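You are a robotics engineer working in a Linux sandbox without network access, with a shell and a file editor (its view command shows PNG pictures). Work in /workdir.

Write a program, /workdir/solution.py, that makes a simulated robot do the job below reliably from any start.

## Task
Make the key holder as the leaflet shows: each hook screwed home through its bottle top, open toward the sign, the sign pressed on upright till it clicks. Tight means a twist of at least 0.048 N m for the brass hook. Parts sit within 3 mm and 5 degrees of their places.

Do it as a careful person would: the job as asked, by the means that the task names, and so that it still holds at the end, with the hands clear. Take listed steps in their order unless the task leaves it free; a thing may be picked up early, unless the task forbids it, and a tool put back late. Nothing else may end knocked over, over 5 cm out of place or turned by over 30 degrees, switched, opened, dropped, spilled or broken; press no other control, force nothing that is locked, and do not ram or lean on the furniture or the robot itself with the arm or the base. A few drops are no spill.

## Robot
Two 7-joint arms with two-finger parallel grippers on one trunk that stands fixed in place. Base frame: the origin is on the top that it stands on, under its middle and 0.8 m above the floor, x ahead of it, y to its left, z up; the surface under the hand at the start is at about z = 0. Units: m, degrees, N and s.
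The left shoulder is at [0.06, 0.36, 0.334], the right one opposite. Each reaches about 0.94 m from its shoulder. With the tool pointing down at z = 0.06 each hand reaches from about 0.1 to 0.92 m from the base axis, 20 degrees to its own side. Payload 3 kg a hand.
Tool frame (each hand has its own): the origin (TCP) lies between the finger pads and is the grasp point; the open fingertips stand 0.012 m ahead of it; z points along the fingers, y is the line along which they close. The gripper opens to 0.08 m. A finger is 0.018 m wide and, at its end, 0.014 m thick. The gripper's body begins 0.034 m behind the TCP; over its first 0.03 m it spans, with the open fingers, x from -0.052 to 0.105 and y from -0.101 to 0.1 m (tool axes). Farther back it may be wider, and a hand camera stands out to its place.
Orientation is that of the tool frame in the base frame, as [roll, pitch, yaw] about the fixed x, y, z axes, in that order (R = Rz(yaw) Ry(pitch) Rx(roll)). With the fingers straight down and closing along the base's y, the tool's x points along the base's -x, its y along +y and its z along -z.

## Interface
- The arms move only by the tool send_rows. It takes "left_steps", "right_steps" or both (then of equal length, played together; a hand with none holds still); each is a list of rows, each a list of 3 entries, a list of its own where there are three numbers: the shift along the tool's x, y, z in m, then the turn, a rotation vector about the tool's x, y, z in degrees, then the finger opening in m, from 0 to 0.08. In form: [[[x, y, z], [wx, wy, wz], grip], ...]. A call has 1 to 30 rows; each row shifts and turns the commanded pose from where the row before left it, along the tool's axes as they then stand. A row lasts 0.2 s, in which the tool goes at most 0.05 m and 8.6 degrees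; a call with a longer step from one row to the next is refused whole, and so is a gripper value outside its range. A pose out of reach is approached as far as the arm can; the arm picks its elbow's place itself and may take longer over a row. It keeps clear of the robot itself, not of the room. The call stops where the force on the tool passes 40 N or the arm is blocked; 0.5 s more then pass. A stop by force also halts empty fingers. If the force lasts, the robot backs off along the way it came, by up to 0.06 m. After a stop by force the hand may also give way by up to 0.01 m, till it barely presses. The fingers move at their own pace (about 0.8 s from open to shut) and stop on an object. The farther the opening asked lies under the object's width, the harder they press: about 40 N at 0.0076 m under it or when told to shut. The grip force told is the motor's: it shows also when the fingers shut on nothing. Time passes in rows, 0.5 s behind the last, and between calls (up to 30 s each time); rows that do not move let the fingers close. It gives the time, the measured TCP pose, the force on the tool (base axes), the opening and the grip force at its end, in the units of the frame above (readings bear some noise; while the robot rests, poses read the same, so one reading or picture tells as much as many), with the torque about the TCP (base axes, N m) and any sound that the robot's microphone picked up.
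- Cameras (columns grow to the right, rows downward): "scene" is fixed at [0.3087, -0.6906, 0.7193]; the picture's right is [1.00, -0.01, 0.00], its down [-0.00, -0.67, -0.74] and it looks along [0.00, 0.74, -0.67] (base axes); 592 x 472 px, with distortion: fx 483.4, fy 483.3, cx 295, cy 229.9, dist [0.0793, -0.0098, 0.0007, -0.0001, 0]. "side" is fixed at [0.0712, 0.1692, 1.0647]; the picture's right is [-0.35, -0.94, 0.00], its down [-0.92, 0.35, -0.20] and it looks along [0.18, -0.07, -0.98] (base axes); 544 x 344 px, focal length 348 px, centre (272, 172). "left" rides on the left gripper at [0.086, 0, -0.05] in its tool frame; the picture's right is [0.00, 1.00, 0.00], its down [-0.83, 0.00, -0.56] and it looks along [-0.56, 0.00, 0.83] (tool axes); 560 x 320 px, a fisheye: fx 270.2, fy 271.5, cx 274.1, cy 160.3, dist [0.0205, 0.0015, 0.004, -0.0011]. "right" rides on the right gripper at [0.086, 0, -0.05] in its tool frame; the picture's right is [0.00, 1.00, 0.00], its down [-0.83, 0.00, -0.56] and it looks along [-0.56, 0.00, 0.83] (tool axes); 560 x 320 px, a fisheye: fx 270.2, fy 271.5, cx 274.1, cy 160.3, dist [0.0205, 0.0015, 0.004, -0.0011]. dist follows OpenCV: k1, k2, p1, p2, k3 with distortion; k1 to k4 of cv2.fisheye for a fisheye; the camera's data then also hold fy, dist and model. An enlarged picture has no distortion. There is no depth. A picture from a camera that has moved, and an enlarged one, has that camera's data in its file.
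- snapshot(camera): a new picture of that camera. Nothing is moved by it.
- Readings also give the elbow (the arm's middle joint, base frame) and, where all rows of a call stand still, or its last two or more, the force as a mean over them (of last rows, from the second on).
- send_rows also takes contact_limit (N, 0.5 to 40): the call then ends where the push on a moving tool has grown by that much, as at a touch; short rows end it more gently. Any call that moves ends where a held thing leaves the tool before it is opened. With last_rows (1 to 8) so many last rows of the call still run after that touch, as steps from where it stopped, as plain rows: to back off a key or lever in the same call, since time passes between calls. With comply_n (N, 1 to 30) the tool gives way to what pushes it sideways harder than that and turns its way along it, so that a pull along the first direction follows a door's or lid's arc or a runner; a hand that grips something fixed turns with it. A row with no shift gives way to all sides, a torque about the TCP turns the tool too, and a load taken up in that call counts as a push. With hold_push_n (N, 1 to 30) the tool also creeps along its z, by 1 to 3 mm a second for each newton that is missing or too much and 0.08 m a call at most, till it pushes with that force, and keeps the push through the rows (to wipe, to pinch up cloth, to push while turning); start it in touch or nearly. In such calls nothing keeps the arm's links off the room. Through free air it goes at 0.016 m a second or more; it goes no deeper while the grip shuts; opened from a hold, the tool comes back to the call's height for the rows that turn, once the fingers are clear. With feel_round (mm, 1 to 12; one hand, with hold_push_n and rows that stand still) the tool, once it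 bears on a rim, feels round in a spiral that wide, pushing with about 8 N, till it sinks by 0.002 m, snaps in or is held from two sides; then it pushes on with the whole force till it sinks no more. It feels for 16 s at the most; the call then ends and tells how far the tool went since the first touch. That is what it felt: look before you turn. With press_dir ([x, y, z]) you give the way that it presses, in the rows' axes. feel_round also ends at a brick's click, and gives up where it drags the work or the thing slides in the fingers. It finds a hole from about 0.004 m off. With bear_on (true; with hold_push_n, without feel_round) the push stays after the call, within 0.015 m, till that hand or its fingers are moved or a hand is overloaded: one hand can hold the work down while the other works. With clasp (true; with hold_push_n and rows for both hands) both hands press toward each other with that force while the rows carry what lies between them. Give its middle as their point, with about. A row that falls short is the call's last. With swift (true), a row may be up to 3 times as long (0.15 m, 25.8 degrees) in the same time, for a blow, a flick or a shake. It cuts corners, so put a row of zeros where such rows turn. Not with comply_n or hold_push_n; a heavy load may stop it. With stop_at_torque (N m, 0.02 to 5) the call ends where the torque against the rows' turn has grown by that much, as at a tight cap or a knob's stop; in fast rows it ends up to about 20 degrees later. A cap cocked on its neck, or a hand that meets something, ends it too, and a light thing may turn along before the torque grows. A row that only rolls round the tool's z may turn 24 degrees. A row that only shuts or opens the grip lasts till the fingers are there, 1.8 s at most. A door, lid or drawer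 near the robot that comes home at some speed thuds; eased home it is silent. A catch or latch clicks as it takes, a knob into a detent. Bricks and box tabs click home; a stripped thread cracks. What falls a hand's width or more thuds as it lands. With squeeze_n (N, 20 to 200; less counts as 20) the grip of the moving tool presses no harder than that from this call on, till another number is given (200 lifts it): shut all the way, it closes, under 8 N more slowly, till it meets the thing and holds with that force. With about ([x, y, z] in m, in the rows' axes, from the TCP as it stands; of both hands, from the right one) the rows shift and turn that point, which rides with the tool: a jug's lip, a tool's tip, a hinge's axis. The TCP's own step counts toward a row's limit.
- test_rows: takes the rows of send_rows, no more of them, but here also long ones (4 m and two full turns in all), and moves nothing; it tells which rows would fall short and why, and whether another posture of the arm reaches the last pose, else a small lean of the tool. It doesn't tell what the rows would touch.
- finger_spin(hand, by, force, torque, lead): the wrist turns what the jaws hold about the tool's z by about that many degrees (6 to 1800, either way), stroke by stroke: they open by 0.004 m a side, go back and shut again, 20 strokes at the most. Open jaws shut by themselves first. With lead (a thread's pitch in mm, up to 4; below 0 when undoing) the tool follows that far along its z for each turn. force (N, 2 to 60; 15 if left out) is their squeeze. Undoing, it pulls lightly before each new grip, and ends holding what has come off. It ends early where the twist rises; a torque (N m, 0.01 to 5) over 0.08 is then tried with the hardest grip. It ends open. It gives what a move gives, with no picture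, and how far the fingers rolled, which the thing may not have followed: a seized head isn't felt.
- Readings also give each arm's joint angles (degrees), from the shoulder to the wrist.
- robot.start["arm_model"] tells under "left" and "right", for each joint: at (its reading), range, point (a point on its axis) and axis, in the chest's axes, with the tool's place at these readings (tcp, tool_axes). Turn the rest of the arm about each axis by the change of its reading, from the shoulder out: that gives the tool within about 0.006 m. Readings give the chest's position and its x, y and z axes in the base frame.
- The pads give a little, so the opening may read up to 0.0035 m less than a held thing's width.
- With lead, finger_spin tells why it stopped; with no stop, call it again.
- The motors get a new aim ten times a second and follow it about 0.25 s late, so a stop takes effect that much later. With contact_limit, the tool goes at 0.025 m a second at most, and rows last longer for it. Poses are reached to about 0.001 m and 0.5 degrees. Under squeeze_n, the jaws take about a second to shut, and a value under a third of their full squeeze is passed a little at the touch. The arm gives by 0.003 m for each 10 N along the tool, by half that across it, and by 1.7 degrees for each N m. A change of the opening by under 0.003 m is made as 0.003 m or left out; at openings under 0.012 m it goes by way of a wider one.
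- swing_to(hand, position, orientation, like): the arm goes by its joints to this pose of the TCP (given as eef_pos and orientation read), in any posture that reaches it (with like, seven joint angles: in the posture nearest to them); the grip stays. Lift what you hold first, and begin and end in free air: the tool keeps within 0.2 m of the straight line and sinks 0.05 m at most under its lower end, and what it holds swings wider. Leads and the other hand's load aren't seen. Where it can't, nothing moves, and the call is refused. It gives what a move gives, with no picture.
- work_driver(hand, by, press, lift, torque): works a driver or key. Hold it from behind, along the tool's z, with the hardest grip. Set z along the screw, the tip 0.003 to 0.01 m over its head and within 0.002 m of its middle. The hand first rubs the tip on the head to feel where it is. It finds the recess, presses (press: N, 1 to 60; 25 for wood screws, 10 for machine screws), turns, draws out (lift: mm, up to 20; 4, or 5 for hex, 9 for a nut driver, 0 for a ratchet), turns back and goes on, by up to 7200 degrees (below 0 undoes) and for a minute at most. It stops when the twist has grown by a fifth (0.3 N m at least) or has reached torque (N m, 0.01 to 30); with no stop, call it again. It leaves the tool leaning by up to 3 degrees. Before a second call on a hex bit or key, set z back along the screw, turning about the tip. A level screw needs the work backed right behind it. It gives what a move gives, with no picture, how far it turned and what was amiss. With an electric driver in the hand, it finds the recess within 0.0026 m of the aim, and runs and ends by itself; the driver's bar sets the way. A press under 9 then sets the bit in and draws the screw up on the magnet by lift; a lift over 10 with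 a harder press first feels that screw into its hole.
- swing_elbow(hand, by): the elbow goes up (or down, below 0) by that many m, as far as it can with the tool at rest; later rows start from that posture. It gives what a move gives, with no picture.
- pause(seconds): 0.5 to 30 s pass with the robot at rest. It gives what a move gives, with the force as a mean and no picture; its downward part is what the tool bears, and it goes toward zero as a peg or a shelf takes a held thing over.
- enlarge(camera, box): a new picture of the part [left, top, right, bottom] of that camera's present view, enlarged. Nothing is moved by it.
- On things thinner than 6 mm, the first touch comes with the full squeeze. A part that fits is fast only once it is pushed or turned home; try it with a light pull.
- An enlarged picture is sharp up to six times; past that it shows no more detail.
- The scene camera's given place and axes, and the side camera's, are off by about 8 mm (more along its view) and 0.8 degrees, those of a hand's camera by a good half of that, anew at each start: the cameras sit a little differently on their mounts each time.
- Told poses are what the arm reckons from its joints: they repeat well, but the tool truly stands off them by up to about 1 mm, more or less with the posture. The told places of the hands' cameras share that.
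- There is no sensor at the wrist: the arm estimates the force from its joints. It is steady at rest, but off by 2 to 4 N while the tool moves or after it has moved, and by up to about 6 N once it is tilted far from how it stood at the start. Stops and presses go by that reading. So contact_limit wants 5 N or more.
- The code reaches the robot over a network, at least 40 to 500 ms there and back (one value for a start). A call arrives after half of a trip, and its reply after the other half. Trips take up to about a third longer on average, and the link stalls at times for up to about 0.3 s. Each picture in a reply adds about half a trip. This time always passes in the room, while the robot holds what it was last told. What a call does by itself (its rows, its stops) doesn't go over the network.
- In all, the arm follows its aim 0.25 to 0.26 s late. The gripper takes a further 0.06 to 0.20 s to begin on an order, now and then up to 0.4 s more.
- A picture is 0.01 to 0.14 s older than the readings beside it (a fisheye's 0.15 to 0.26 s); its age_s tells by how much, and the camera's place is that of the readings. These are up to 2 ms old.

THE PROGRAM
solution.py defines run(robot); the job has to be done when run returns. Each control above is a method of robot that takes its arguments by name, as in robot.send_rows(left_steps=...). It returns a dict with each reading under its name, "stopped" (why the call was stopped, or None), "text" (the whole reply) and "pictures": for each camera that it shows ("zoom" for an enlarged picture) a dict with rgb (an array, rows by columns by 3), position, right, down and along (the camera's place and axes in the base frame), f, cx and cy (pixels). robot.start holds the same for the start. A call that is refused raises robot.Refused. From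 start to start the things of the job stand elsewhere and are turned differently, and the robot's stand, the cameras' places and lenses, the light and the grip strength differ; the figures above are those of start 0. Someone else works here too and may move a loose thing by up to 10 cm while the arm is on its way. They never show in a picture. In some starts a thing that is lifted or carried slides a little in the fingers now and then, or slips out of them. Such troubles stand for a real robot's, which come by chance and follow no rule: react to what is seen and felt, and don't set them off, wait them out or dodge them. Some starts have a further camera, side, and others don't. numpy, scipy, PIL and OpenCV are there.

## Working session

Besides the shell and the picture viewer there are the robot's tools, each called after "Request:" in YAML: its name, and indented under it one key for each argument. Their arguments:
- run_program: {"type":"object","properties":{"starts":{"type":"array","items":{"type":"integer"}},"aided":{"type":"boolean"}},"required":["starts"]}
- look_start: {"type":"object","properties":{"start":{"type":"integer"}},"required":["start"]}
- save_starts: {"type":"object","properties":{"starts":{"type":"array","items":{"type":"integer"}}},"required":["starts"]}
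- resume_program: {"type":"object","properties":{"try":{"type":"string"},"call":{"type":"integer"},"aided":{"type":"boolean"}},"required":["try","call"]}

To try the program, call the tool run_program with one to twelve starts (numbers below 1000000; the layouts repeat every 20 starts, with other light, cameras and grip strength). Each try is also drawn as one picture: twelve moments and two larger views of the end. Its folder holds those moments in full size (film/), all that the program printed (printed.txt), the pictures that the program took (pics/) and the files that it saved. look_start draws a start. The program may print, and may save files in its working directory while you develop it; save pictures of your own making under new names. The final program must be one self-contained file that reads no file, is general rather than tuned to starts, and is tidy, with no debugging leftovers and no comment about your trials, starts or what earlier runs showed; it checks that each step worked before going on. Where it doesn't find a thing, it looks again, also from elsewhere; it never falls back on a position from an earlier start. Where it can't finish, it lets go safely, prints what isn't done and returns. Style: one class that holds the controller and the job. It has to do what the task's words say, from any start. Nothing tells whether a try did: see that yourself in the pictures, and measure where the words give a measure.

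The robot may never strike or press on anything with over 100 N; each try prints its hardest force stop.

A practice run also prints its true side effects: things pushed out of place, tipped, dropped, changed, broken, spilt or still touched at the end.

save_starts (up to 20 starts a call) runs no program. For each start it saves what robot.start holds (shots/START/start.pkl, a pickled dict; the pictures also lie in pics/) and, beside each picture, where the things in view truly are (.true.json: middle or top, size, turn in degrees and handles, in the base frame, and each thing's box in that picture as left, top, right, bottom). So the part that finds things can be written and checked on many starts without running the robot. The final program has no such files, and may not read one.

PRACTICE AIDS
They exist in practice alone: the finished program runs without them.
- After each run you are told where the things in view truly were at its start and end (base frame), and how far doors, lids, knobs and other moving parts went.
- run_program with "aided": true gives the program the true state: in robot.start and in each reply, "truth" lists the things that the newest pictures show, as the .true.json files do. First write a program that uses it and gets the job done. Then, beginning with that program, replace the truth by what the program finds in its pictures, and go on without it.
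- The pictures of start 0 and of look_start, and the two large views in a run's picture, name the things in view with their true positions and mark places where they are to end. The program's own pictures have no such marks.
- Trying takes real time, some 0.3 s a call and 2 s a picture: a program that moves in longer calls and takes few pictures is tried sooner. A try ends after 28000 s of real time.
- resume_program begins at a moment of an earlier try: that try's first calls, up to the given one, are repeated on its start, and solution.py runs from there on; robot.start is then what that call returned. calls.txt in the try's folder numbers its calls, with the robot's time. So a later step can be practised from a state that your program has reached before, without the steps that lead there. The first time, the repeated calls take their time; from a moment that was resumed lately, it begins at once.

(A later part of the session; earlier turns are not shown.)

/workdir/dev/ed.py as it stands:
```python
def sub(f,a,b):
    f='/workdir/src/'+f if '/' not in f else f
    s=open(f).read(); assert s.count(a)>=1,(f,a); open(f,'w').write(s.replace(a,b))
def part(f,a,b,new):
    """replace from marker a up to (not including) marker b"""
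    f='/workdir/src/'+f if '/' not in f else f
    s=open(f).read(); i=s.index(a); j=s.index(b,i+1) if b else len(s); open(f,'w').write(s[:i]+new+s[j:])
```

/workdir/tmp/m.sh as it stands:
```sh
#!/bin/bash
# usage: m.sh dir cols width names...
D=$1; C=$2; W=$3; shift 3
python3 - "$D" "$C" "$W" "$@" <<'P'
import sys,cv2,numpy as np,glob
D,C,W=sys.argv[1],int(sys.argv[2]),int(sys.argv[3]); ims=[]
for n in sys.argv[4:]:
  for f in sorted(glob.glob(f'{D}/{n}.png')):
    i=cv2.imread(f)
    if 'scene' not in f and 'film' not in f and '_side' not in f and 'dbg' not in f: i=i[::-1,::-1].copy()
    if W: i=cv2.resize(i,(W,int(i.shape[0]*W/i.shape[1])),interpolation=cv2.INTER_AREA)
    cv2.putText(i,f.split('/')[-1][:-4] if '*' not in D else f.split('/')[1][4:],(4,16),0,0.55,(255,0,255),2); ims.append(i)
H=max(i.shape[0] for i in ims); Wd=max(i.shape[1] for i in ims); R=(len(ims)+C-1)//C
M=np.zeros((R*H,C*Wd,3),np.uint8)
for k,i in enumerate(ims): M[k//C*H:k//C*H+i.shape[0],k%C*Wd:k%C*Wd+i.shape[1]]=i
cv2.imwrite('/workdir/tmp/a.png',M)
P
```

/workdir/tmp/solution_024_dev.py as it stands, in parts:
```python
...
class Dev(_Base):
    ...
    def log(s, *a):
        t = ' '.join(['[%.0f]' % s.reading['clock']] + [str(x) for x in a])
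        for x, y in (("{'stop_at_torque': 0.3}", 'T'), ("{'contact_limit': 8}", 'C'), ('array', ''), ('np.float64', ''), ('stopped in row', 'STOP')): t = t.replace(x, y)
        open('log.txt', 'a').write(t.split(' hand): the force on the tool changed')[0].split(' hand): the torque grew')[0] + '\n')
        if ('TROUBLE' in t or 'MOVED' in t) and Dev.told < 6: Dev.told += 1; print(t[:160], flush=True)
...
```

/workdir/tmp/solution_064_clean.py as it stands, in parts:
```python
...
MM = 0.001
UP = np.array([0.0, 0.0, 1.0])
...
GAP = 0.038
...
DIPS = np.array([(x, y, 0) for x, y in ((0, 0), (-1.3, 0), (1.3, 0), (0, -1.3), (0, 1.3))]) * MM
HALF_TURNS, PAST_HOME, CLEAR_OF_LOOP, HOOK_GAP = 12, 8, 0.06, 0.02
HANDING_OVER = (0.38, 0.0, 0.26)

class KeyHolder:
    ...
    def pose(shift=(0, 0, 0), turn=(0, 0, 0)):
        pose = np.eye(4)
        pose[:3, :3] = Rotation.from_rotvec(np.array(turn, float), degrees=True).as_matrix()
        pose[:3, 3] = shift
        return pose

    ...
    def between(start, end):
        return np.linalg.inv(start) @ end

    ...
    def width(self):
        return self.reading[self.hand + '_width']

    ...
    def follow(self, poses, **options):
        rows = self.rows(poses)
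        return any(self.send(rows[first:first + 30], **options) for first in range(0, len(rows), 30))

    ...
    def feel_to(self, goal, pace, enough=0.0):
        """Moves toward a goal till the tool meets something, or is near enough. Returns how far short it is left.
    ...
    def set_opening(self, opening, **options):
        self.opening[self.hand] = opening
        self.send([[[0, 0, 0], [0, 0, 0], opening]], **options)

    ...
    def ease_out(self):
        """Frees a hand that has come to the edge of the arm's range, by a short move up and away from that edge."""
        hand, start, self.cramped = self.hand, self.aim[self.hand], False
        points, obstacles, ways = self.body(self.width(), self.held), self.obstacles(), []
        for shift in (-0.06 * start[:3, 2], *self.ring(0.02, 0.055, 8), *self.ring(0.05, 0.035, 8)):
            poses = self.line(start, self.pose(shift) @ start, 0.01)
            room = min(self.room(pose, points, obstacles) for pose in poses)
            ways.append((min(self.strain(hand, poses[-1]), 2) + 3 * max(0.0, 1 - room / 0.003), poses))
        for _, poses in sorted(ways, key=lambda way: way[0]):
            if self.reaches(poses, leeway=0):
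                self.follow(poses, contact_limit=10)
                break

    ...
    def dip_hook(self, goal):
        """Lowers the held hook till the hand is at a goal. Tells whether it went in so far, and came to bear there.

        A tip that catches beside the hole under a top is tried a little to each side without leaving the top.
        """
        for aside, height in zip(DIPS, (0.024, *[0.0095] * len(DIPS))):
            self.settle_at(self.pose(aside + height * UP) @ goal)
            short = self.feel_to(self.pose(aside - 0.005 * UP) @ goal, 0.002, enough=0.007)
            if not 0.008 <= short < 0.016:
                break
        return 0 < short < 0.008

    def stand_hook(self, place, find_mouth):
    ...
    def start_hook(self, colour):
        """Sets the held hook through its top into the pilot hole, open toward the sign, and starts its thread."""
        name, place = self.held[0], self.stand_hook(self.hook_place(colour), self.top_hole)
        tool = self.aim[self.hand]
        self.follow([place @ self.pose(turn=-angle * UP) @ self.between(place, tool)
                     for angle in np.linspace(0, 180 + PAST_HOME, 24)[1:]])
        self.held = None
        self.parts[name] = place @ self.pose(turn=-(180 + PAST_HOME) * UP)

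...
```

View /workdir/runs/065_start288/film.png

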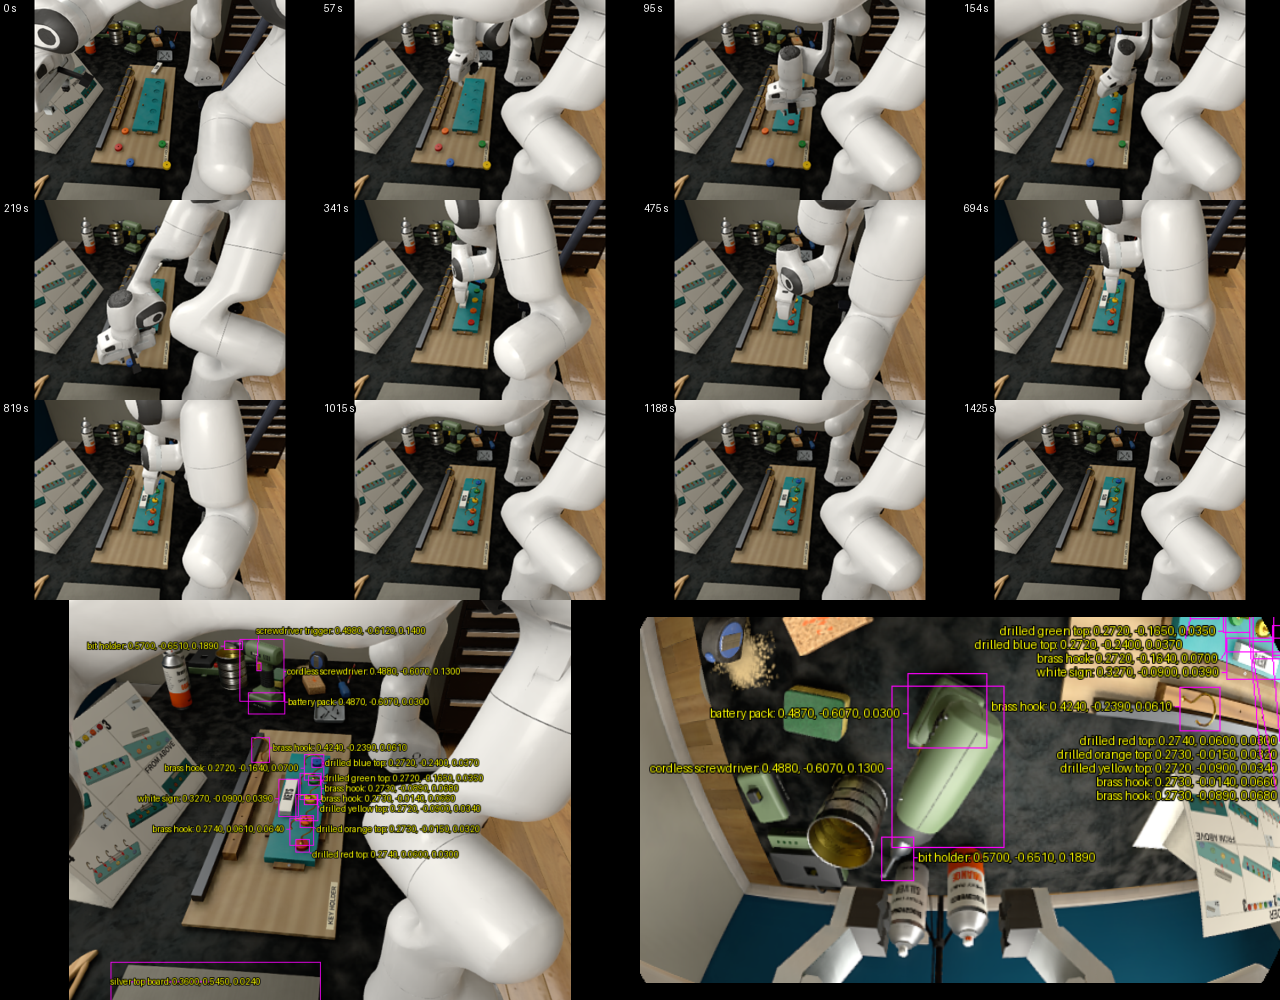

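```bash
cd /workdir && ls -ld --time-style=full-iso runs/064_start260 runs/064_start279 runs/065_start281 runs/065_start296 | cut -c30-; ls -l --time-style=full-iso runs/065_start281/ | cut -c25-; bash tmp/m.sh runs/065_start288/pics 5 320 286_zoom 293_zoom 345_zoom 349_zoom 356_zoom 406_zoom 412_zoom 419_zoom 485_zoom 490_zoom 498_zoom 545_zoom 551_zoom 558_zoom 565_zoom 568_zoom 576_zoom 583_zoom 589_zoom 597_zoom
```

```text
 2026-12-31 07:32:57.443230665 +0000 runs/064_start260
 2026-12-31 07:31:35.331234353 +0000 runs/064_start279
 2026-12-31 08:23:13.740130390 +0000 runs/065_start281
 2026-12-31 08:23:50.627093550 +0000 runs/065_start296

   10460 1970-01-01 00:00:00.000000000 +0000 calls.txt
    4096 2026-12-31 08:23:13.619095212 +0000 film
 1552368 1970-01-01 00:00:00.000000000 +0000 film.png
    4096 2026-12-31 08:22:45.187611604 +0000 pics
      24 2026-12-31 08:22:50.259096261 +0000 printed.txt
  102570 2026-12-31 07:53:32.755779166 +0000 solution.py
```

View /workdir/tmp/a.png

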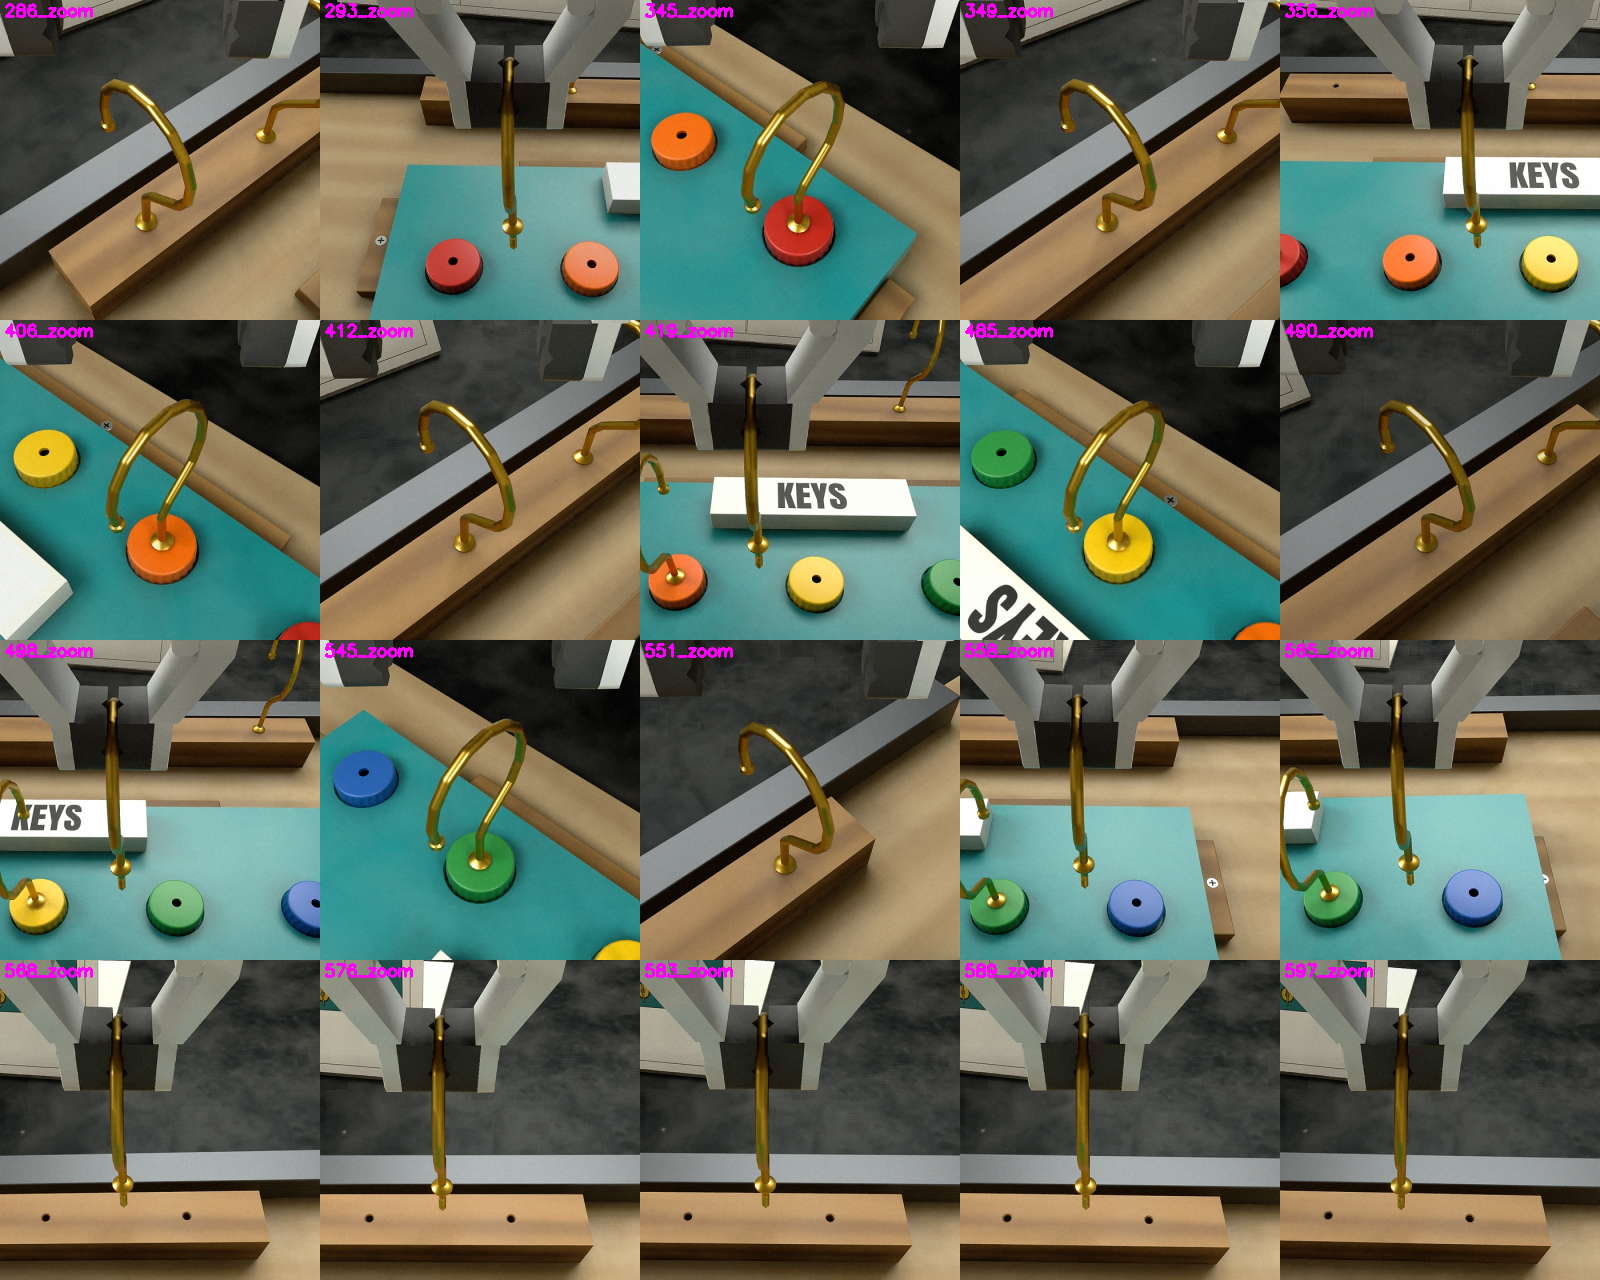

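```bash
cd /workdir && cat > tmp/t60.py <<'P'
import glob,re,numpy as np
rows=[]
for f in sorted(glob.glob('runs/0[45]*/log.txt')):
    L=open(f).read().split('\n')
    for n,l in enumerate(L):
        m=re.match(r'\[\d+\]\s+([lr]) 1[45] C at \[([^\]]*)\] off \[([^\]]*)\] F \[([^\]]*)\] w ([\d.]+)',l)
        if m and float(m[5])<0.006 and float(m[5])>0.001:
            at=np.array(m[2].split(),float); off=np.array(m[3].split(),float); F=np.array(m[4].split(','),float)
            rows.append((f[5:-8],m[1],at,off,F,'STOP' in l))
print(len(rows))
seat=[r for r in rows if r[2][0]<330]
offs=np.array([r[3][2] for r in seat])
print(np.histogram(offs,[-5,0,0.5,1,1.5,2,2.5,3,3.5,4,5,6,7,8,10,16,30]))
for r in sorted(seat,key=lambda r:r[3][2])[:25]: print(r)
print('no stop:',[ (r[0],r[1],r[2],r[3],r[4]) for r in rows if not r[5]])
P
python3 tmp/t60.py
```

```text
61
(array([ 0,  0,  0,  0,  0,  0,  0,  1,  1,  0, 34,  6,  0,  3, 11,  2]), array([-5. ,  0. ,  0.5,  1. ,  1.5,  2. ,  2.5,  3. ,  3.5,  4. ,  5. ,
        6. ,  7. ,  8. , 10. , 16. , 30. ]))
('052_start154', 'l', array([ 274.2, -141.4,  110.9]), array([ 0.2, -0. ,  3.3]), array([-2. , -0.1,  1.2]), True)
('052_start113', 'l', array([ 271.6, -142. ,  109.8]), array([ 1.3, -0.2,  3.9]), array([1.9, 1.7, 2.4]), True)
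('053_start113', 'r', array([272. , 158.9, 110.2]), array([0.6, 0.6, 5. ]), array([-0.6, -1.1,  3.9]), True)
('053_start154', 'l', array([ 272.7, -140.6,  110.8]), array([ 0.2, -0.4,  5. ]), array([-1.4, -0.6, -0.1]), True)
('053_start113', 'r', array([272.4, -66.2, 110.2]), array([0.2, 0.2, 5.2]), array([-1.6,  0.1,  3.2]), True)
('053_start137', 'l', array([ 272.8, -164.8,  110.9]), array([ 0.1, -0.1,  5.2]), array([-0.4,  0.8,  0.1]), True)
('053_start149', 'l', array([ 275.5, -240.2,  110. ]), array([ 0.2, -0.3,  5.2]), array([ 0.6,  0.4, -0.2]), True)
('053_start122', 'l', array([ 272.4, -165.7,  111.8]), array([-0.3,  0.3,  5.3]), array([ 0.1,  2. , -0.1]), True)
('053_start122', 'l', array([ 273.3, -240.1,  111.9]), array([-0.4, -0.2,  5.3]), array([-1. , -0.2,  0.7]), True)
('053_start137', 'l', array([ 271.9, -240.4,  111.3]), array([ 0.2, -0.6,  5.3]), array([0. , 2.3, 0.4]), True)
('053_start113', 'r', array([273. ,   9. , 110.4]), array([-0.3,  0.5,  5.4]), array([-1.7, -1.5,  1.9]), True)
('053_start122', 'r', array([273.7,  60.4, 112. ]), array([-0.6, -0.1,  5.4]), array([-0.9, -1.9,  1.7]), True)
('053_start122', 'r', array([273.7, -14.7, 111.6]), array([0.2, 0.4, 5.4]), array([ 0.9, -1.1,  0.4]), True)
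('053_start122', 'r', array([273.6, -90.1, 111.9]), array([-0.3,  0.5,  5.4]), array([ 0. , -1. ,  0.8]), True)
('053_start149', 'r', array([274. , -90.5, 111.6]), array([ 0.4, -0.5,  5.4]), array([-2.3,  0.4, -0.8]), True)
('053_start149', 'l', array([ 274.8, -165.2,  111.4]), array([-0.1, -0.5,  5.4]), array([ 1. , -0.3, -0.3]), True)
('053_start154', 'r', array([272.5,   9.1, 110.7]), array([ 0.5, -0.3,  5.4]), array([-0.6,  0.6,  0.3]), True)
('053_start156', 'r', array([272.4, -65.7, 110.1]), array([-0.2,  0.3,  5.4]), array([0.8, 3.6, 1. ]), True)
('052_start113', 'r', array([272.3,   8.2, 110.2]), array([0.6, 0.7, 5.5]), array([ 0.6, -1.7, -0.2]), True)
('053_start137', 'r', array([272.6, -14.2, 111.1]), array([ 0. , -0.6,  5.5]), array([ 0.9, -0.2,  1.9]), True)
('053_start154', 'r', array([272.6,  84.8, 110.2]), array([0.4, 0.2, 5.5]), array([-1.8,  0.5, -0.2]), True)
('053_start154', 'r', array([272.9, -66.1, 110.2]), array([0.6, 0.3, 5.5]), array([-0.6,  0.2,  1.2]), True)
('053_start156', 'l', array([ 271.7, -140.7,  111.4]), array([-0.1, -0. ,  5.5]), array([ 1. , -0.4,  0.6]), True)
('056_start154', 'r', array([271.5,  84.9, 111.5]), array([ 1.4, -0.5,  5.5]), array([-0.4,  0.7,  2.2]), True)
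('052_start113', 'r', array([271.7, -66.9, 110.6]), array([0.6, 1.3, 5.6]), array([1.6, 1.8, 0.1]), True)
no stop: []
```

```bash
cd /workdir && cat > tmp/t60.py <<'P'
import glob,re,numpy as np
rows=[]
for f in sorted(glob.glob('runs/0*/log.txt')):
    L=open(f).read().split('\n')
    for n,l in enumerate(L):
        m=re.match(r'\[\d+\]\s+([lr]) (\d+) C at \[([^\]]*)\] off \[([^\]]*)\] F \[([^\]]*)\] w ([\d.]+)',l)
        if m and 0.001<float(m[6])<0.006 and int(m[2])>=7:
            at=np.array(m[3].split(),float); off=np.array(m[4].split(','if ',' in m[4] else None),float); F=np.array(m[5].split(','),float)
            rows.append((f[5:-8],n,m[1],int(m[2]),at,off,F,'STOP' in l))
print(len(rows))
offs=np.array([r[5][2] for r in rows])
print(np.histogram(offs,[-5,0,0.5,1,1.5,2,2.5,3,3.5,4,5,6,7,8,10,16,30]))
for r in sorted(rows,key=lambda r:r[5][2])[:30]: print(r)
P
python3 tmp/t60.py | sed 's/array//g'; grep -n -B4 -A6 "l 15 C at \[ 274.2 -141.4" runs/052_start154/log.txt | cut -c1-230; sed -n 120,200p dev/wrap.py
```

```text
178
(([ 2,  2,  1,  0,  0,  0,  0,  3,  5, 36, 71,  8,  1, 11, 18, 20]), ([-5. ,  0. ,  0.5,  1. ,  1.5,  2. ,  2.5,  3. ,  3.5,  4. ,  5. ,
        6. ,  7. ,  8. , 10. , 16. , 30. ]))
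('028_start40', 149, 'r', 15, ([ 424.8, -141.2,   99.2]), ([-0. , -0. , -0.6]), ([-1.1,  2. ,  1.2]), False)
('029_start40', 13, 'r', 11, ([ 323.9, -268.7,   74.9]), ([ 0.7,  0.8, -0.3]), ([1.9, 1.6, 2.9]), False)
('054_start154', 55, 'r', 13, ([313.6, 279.7,  30.9]), ([0.8, 0.3, 0.1]), ([0. , 1.2, 1.2]), False)
('032_start40', 18, 'r', 7, ([367.8, 284.2,  25.2]), ([ 0.4, -0.6,  0.2]), ([ 0.7, -0.1,  2. ]), False)
('032_start40', 2, 'l', 7, ([317.3, 280.9,  24.3]), ([-0.1,  0.1,  0.7]), ([-0.5, -0.8, -1.2]), True)
('024_start47', 91, 'r', 15, ([273.5, 159.3, 110.3]), ([-1.9,  0.2,  3.1]), ([-0.4, -0.4,  1. ]), True)
('024_start55', 180, 'l', 15, ([ 271.6, -140.1,  111.6]), ([-0.3, -0.1,  3.2]), ([1.1, 0.6, 3.3]), True)
('052_start154', 198, 'l', 15, ([ 274.2, -141.4,  110.9]), ([ 0.2, -0. ,  3.3]), ([-2. , -0.1,  1.2]), True)
('028_start40', 46, 'l', 14, ([425.1,  85.8, 105.4]), ([-0.2,  0.2,  3.5]), ([ 1. , -0.5,  0.2]), True)
('024_start45', 162, 'l', 14, ([ 273.8, -141.2,  111.7]), ([0.1, 0.2, 3.6]), ([0.8, 2.3, 2.6]), True)
('023_start23', 118, 'r', 14, ([272.8, -14.7, 111.3]), ([0.1, 0.1, 3.8]), ([-1.8,  0.4, -0.1]), True)
('024_start49', 166, 'l', 15, ([ 275.2, -240.7,  110.4]), ([-0.7, -0.3,  3.9]), ([-1.4,  1.4,  3.1]), True)
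('052_start113', 199, 'l', 15, ([ 271.6, -142. ,  109.8]), ([ 1.3, -0.2,  3.9]), ([1.9, 1.7, 2.4]), True)
('023_start23', 158, 'l', 14, ([ 272.6, -164.8,  110.6]), ([-1. ,  0.5,  4. ]), ([-0.2,  0.3,  0.5]), True)
('023_start23', 99, 'r', 14, ([272.9,  60.4, 110.9]), ([ 0.3, -0.4,  4.1]), ([-2. , -0.2,  1. ]), True)
('024_start51', 127, 'l', 14, ([273.7, 109.9, 110.6]), ([0.4, 0.7, 4.1]), ([ 1.3, -0.5,  0.7]), True)
('024_start58', 98, 'r', 15, ([272.6, 209.2, 110.1]), ([-0.6,  0.2,  4.1]), ([-0.4,  0. ,  0. ]), True)
('024_start47', 135, 'r', 14, ([272.9,   9.9, 110.7]), ([-0.1,  0.3,  4.2]), ([ 1.1,  0.2, -0.8]), True)
('024_start55', 139, 'r', 14, ([271.5,  11.4, 110.8]), ([-0.1, -0.4,  4.2]), ([-0.1,  0.1,  1.3]), True)
('024_start58', 184, 'r', 15, ([273.5, -90.7, 110.5]), ([0. , 0.2, 4.2]), ([0.9, 1.6, 0.3]), True)
('024_start40', 92, 'r', 15, ([272.7, 160.7, 110.7]), ([-1. , -0.2,  4.3]), ([-0.8,  1.1,  3.3]), True)
('024_start49', 146, 'l', 15, ([ 274.9, -165.6,  111.3]), ([-0.6,  0.1,  4.3]), ([-0.7,  2.4,  2. ]), True)
('024_start47', 113, 'r', 15, ([274.4,  83.7, 110.1]), ([-0.6, -0. ,  4.4]), ([-1.3,  3.7, -0.2]), True)
('024_start55', 120, 'r', 14, ([271.6,  86.3, 111.6]), ([ 0.6, -0.6,  4.4]), ([0.2, 1.3, 0.6]), True)
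('023_start28', 185, 'l', 14, ([ 276.9, -239.2,  111.5]), ([ 0.2, -0.5,  4.5]), ([1.3, 2.1, 1.9]), True)
('024_start41', 144, 'r', 14, ([272.9, -16.1, 111.9]), ([0.5, 0. , 4.5]), ([ 0.6, -0.3,  1.3]), True)
('024_start50', 174, 'l', 14, ([ 273.3, -141.6,  110.8]), ([-0.6,  1.1,  4.5]), ([ 0.1, -0.4, -0.5]), True)
('024_start57', 92, 'r', 15, ([274.3,  60.1, 110.6]), ([0.3, 0.8, 4.5]), ([-1.6, -0.9, -1.6]), True)
('054_start154', 110, 'r', 15, ([ 426.5, -140.4,  105.2]), ([1. , 0.5, 4.5]), ([-0.5,  1.8,  1.6]), True)
('024_start40', 172, 'l', 15, ([ 273.1, -140.8,  110.8]), ([-0. ,  0.3,  4.6]), ([-0.2,  1.3,  1.6]), True)
195-[949]     l 15 C at [ 271.6 -142.8  116.8] off [ 0.4 -0.   8.9] F [-3.2, -0.6, 2.2] w 0.0032 Tz 0.09 hd -179.6 STOP 14 (left
196-[950]     l 5 C at [ 272.  -142.6  116.8] off [0.8 0.2 8.9] F [-2.7, -0.6, 2.0] w 0.0032 Tz -0.03 hd -179.6 STOP 4 (left
197-[954]  #74 hook held (([0.4, 0.1, 0.3]), ([1. , 0.1, 0. ]), 'tip', ([ 272.2, -105.9,   48.3]), 'yaw -0.1') share 0.84 ([0.269, -0.107, 0.101], -91.0, 2)
198-[954]  #75 top blue held [ 272.2 -141.4   28.6] tilt 1.0 err [ 1.2 -0.4 -0.4] ttilt 0 share 0.75 slid [-0.7 -1.4  0.1]
199:[962]     l 15 C at [ 274.2 -141.4  110.9] off [ 0.2 -0.   3.3] F [-2.0, -0.1, 1.2] w 0.0032 Tz -0.04 hd -179.6 STOP 15 (left
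200-[978]     l 8 T at [ 271.8 -141.3  109.5] off [-0.5  0.1  0. ] F [-0.5, 0.7, 0.0] w 0.0034 Tz 0.03 hd -8.0 
201-[987]     l 8 T at [ 272.  -141.4  109.1] off [-0.3  0.  -0.4] F [-1.7, 1.6, 0.0] w 0.0034 Tz -0.08 hd -7.9 
202-[999]     l 8 T at [ 272.6 -141.4  109.2] off [ 0.3  0.  -0.3] F [-1.9, -1.5, 1.1] w 0.0034 Tz 0.09 hd -8.0 
203-[1009]     l 8 T at [ 272.1 -141.5  109. ] off [-0.2 -0.1 -0.5] F [-1.5, 1.8, 0.5] w 0.0034 Tz 0.04 hd -8.3 
204-[1020]     l 8 T at [ 272.1 -141.4  109.2] off [-0.2  0.  -0.3] F [-2.4, 0.2, 0.8] w 0.0034 Tz 0.12 hd -8.0 STOP 8 (left
205-[1031]     l 8 T at [ 272.1 -141.4  109.2] off [-0.2  0.  -0.3] F [-3.3, -0.4, 1.7] w 0.0034 Tz 0.01 hd -8.1 
    def rack_hole(s, p, c):
        r = super().rack_hole(p, c); s.log('  rack hole', np.round((r - s.rack_place(c)[:3, 3])[:2] * 1e3, 1)); return r
    def set_opening(s, o, **kw):
        super().set_opening(o, **kw)
        if o == 0 and kw.get('squeeze_n') == 40:
            s.log('   shut w', s.width())
            if s.width() < 0.0025 and s.measured(s.hand)[2, 3] < 0.07 and globals().get('SHOW'): s.keep('shut', s.photo(s.carry(s.measured(s.hand), s.ring(0.035, 0.01, 8))))
    def tried(s, step, *a):
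        if step.__name__ in ('put_away', 'let_down'): s.log(' --', step.__name__)
        return super().tried(step, *a)
    def grasps(s, name, pose, *a, **k):
        if globals().get('FORCE_SLIDE') and s.tilt_of(pose) > 8: return []
        W = super().grasps(name, pose, *a, **k)
        if globals().get('FORCE_FINE') and s.tilt_of(pose) > 8 and name in TOPS and not k.get('fine'): return []
        return W
    def fix_hook(s, c):
        return super().fix_hook(c) if c.split()[0] in HOOKS else True

class Counted:
    calls = 0
    def __init__(s, robot): s.r = robot; s.start = robot.start; s.Refused = robot.Refused
    def __getattr__(s, n):
        def f(**k):
            Counted.calls += 1
            return getattr(s.r, n)(**k)
        return f

def run(robot):
    robot = Counted(robot)
    if 'STATE' in globals():
        import base64, zlib
        k = Dev.__new__(Dev); st = pickle.loads(zlib.decompress(base64.b64decode(STATE))); Counted.calls = st.pop('calls'); k.__dict__.update(st); k.robot = robot
        k.__dict__.setdefault('held_aside', None); k.__dict__.setdefault('cramped', False); k.__dict__.setdefault('refusals', []); k.__dict__.setdefault('blocked_grasps', []); k.reading.update(robot.start); k.survey = lambda: True
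    else:
        k = Dev(robot)
    if 'SCRIPT' in globals(): return SCRIPT(k)
    k.run()
```

```bash
cd /workdir && python3 - <<'P'
import glob,re,collections,numpy as np
c=collections.Counter()
for f in sorted(glob.glob('runs/0[3-5]*/log.txt')):
    for l in open(f):
        m=re.match(r'\[\d+\]\s+([lr]) (1[45]) C at \[([^\]]*)\] off \[([^\]]*)\] F \[([^\]]*)\] w ([\d.]+).*STOP (\d+)',l)
        if m and 0.001<float(m[6])<0.006 and float(m[4].split()[2])<8: c[int(m[2])-int(m[7])]+=1
print('rows left at the stop:',sorted(c.items()))
P
grep -n "def feel_to" -A14 src/b_control.py | head -5; grep -n "stand_hook\|dip_hook" src/*.py
```

```text
rows left at the stop: [(0, 26), (1, 21)]
217:    def feel_to(self, goal, pace, enough=0.0):
218-        """Moves toward a goal till the tool meets something, or is near enough. Returns how far short it is left.
219-
220-        The force that the arm reckons can mimic a touch, so a touch counts only if a second go gets no farther.
221-        """
src/f_hook.py:114:    def dip_hook(self, goal):
src/f_hook.py:126:    def stand_hook(self, place, find_mouth):
src/f_hook.py:138:            if self.dip_hook(goal):
src/f_hook.py:154:        self.let_go(self.stand_hook(way[3], self.rack_hole))
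src/f_hook.py:158:        name, place = self.held[0], self.stand_hook(self.hook_place(colour), self.top_hole)
```

```bash
cd /workdir && cat > tmp/ed66.py <<'P'
import sys; sys.path.insert(0,'dev')
from ed import sub
sub('src/a_head.py',"HALF_TURNS, PAST_HOME, CLEAR_OF_LOOP, HOOK_GAP = 12, 8, 0.06, 0.02\n",
    "OVERRUN = 0.01\nHALF_TURNS, PAST_HOME, CLEAR_OF_LOOP, HOOK_GAP = 12, 8, 0.06, 0.02\n")
sub('src/f_hook.py',"""        A tip that catches beside the hole under a top is tried a little to each side without leaving the top.
""","""        The arm gives, so it is sent well past the goal for the touch to be felt. A tip that catches beside the hole
        under a top is tried a little to each side without leaving the top.
""")
sub('src/f_hook.py',"""            short = self.feel_to(self.pose(aside - 0.005 * UP) @ goal, 0.002, enough=0.007)
            if not 0.008 <= short < 0.016:
                break
        return 0 < short < 0.008
""","""            short = self.feel_to(self.pose(aside - OVERRUN * UP) @ goal, 0.002, enough=OVERRUN + 0.002)
            if not 0.003 <= short - OVERRUN < 0.011:
                break
        return 0 < short < OVERRUN + 0.003
""")
sub('src/f_hook.py',"""        tool = self.aim[self.hand]
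        self.follow([place @ self.pose(turn=-angle * UP) @ self.between(place, tool)
                     for angle in np.linspace(0, 180 + PAST_HOME, 24)[1:]])
        self.held = None
""","""        # From here on the thread bites: drawn up again, the hook would take the plaque with it.
        tool, self.held = self.aim[self.hand], None
        self.follow([place @ self.pose(turn=-angle * UP) @ self.between(place, tool)
                     for angle in np.linspace(0, 180 + PAST_HOME, 24)[1:]])
""")
sub('src/b_control.py',"""        hand, start, self.cramped = self.hand, self.aim[self.hand], False
""","""        if not self.held and self.opening[self.hand] == 0 and self.width() > MM:
            self.set_opening(GAP)
        hand, start, self.cramped = self.hand, self.aim[self.hand], False
""")
P
python3 tmp/ed66.py && python3 dev/tools.py && awk 'length>120' solution.py | wc -l && python3 -m pyflakes solution.py 2>&1 | head; diff tmp/solution_064_clean.py solution.py; cp solution.py tmp/solution_066_clean.py; python3 -c "import ast;ast.parse(open('solution.py').read())"
```

```text
0
python3.13: No module named pyflakes
87a88
> OVERRUN = 0.01
369a371,372
>         if not self.held and self.opening[self.hand] == 0 and self.width() > MM:
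>             self.set_opening(GAP)
1504c1507,1508
<         A tip that catches beside the hole under a top is tried a little to each side without leaving the top.
---
>         The arm gives, so it is sent well past the goal for the touch to be felt. A tip that catches beside the hole
>         under a top is tried a little to each side without leaving the top.
1508,1509c1512,1513
<             short = self.feel_to(self.pose(aside - 0.005 * UP) @ goal, 0.002, enough=0.007)
<             if not 0.008 <= short < 0.016:
---
>             short = self.feel_to(self.pose(aside - OVERRUN * UP) @ goal, 0.002, enough=OVERRUN + 0.002)
>             if not 0.003 <= short - OVERRUN < 0.011:
1511c1515
<         return 0 < short < 0.008
---
>         return 0 < short < OVERRUN + 0.003
1546c1550,1551
<         tool = self.aim[self.hand]
---
>         # From here on the thread bites: drawn up again, the hook would take the plaque with it.
>         tool, self.held = self.aim[self.hand], None
1549d1553
<         self.held = None
```

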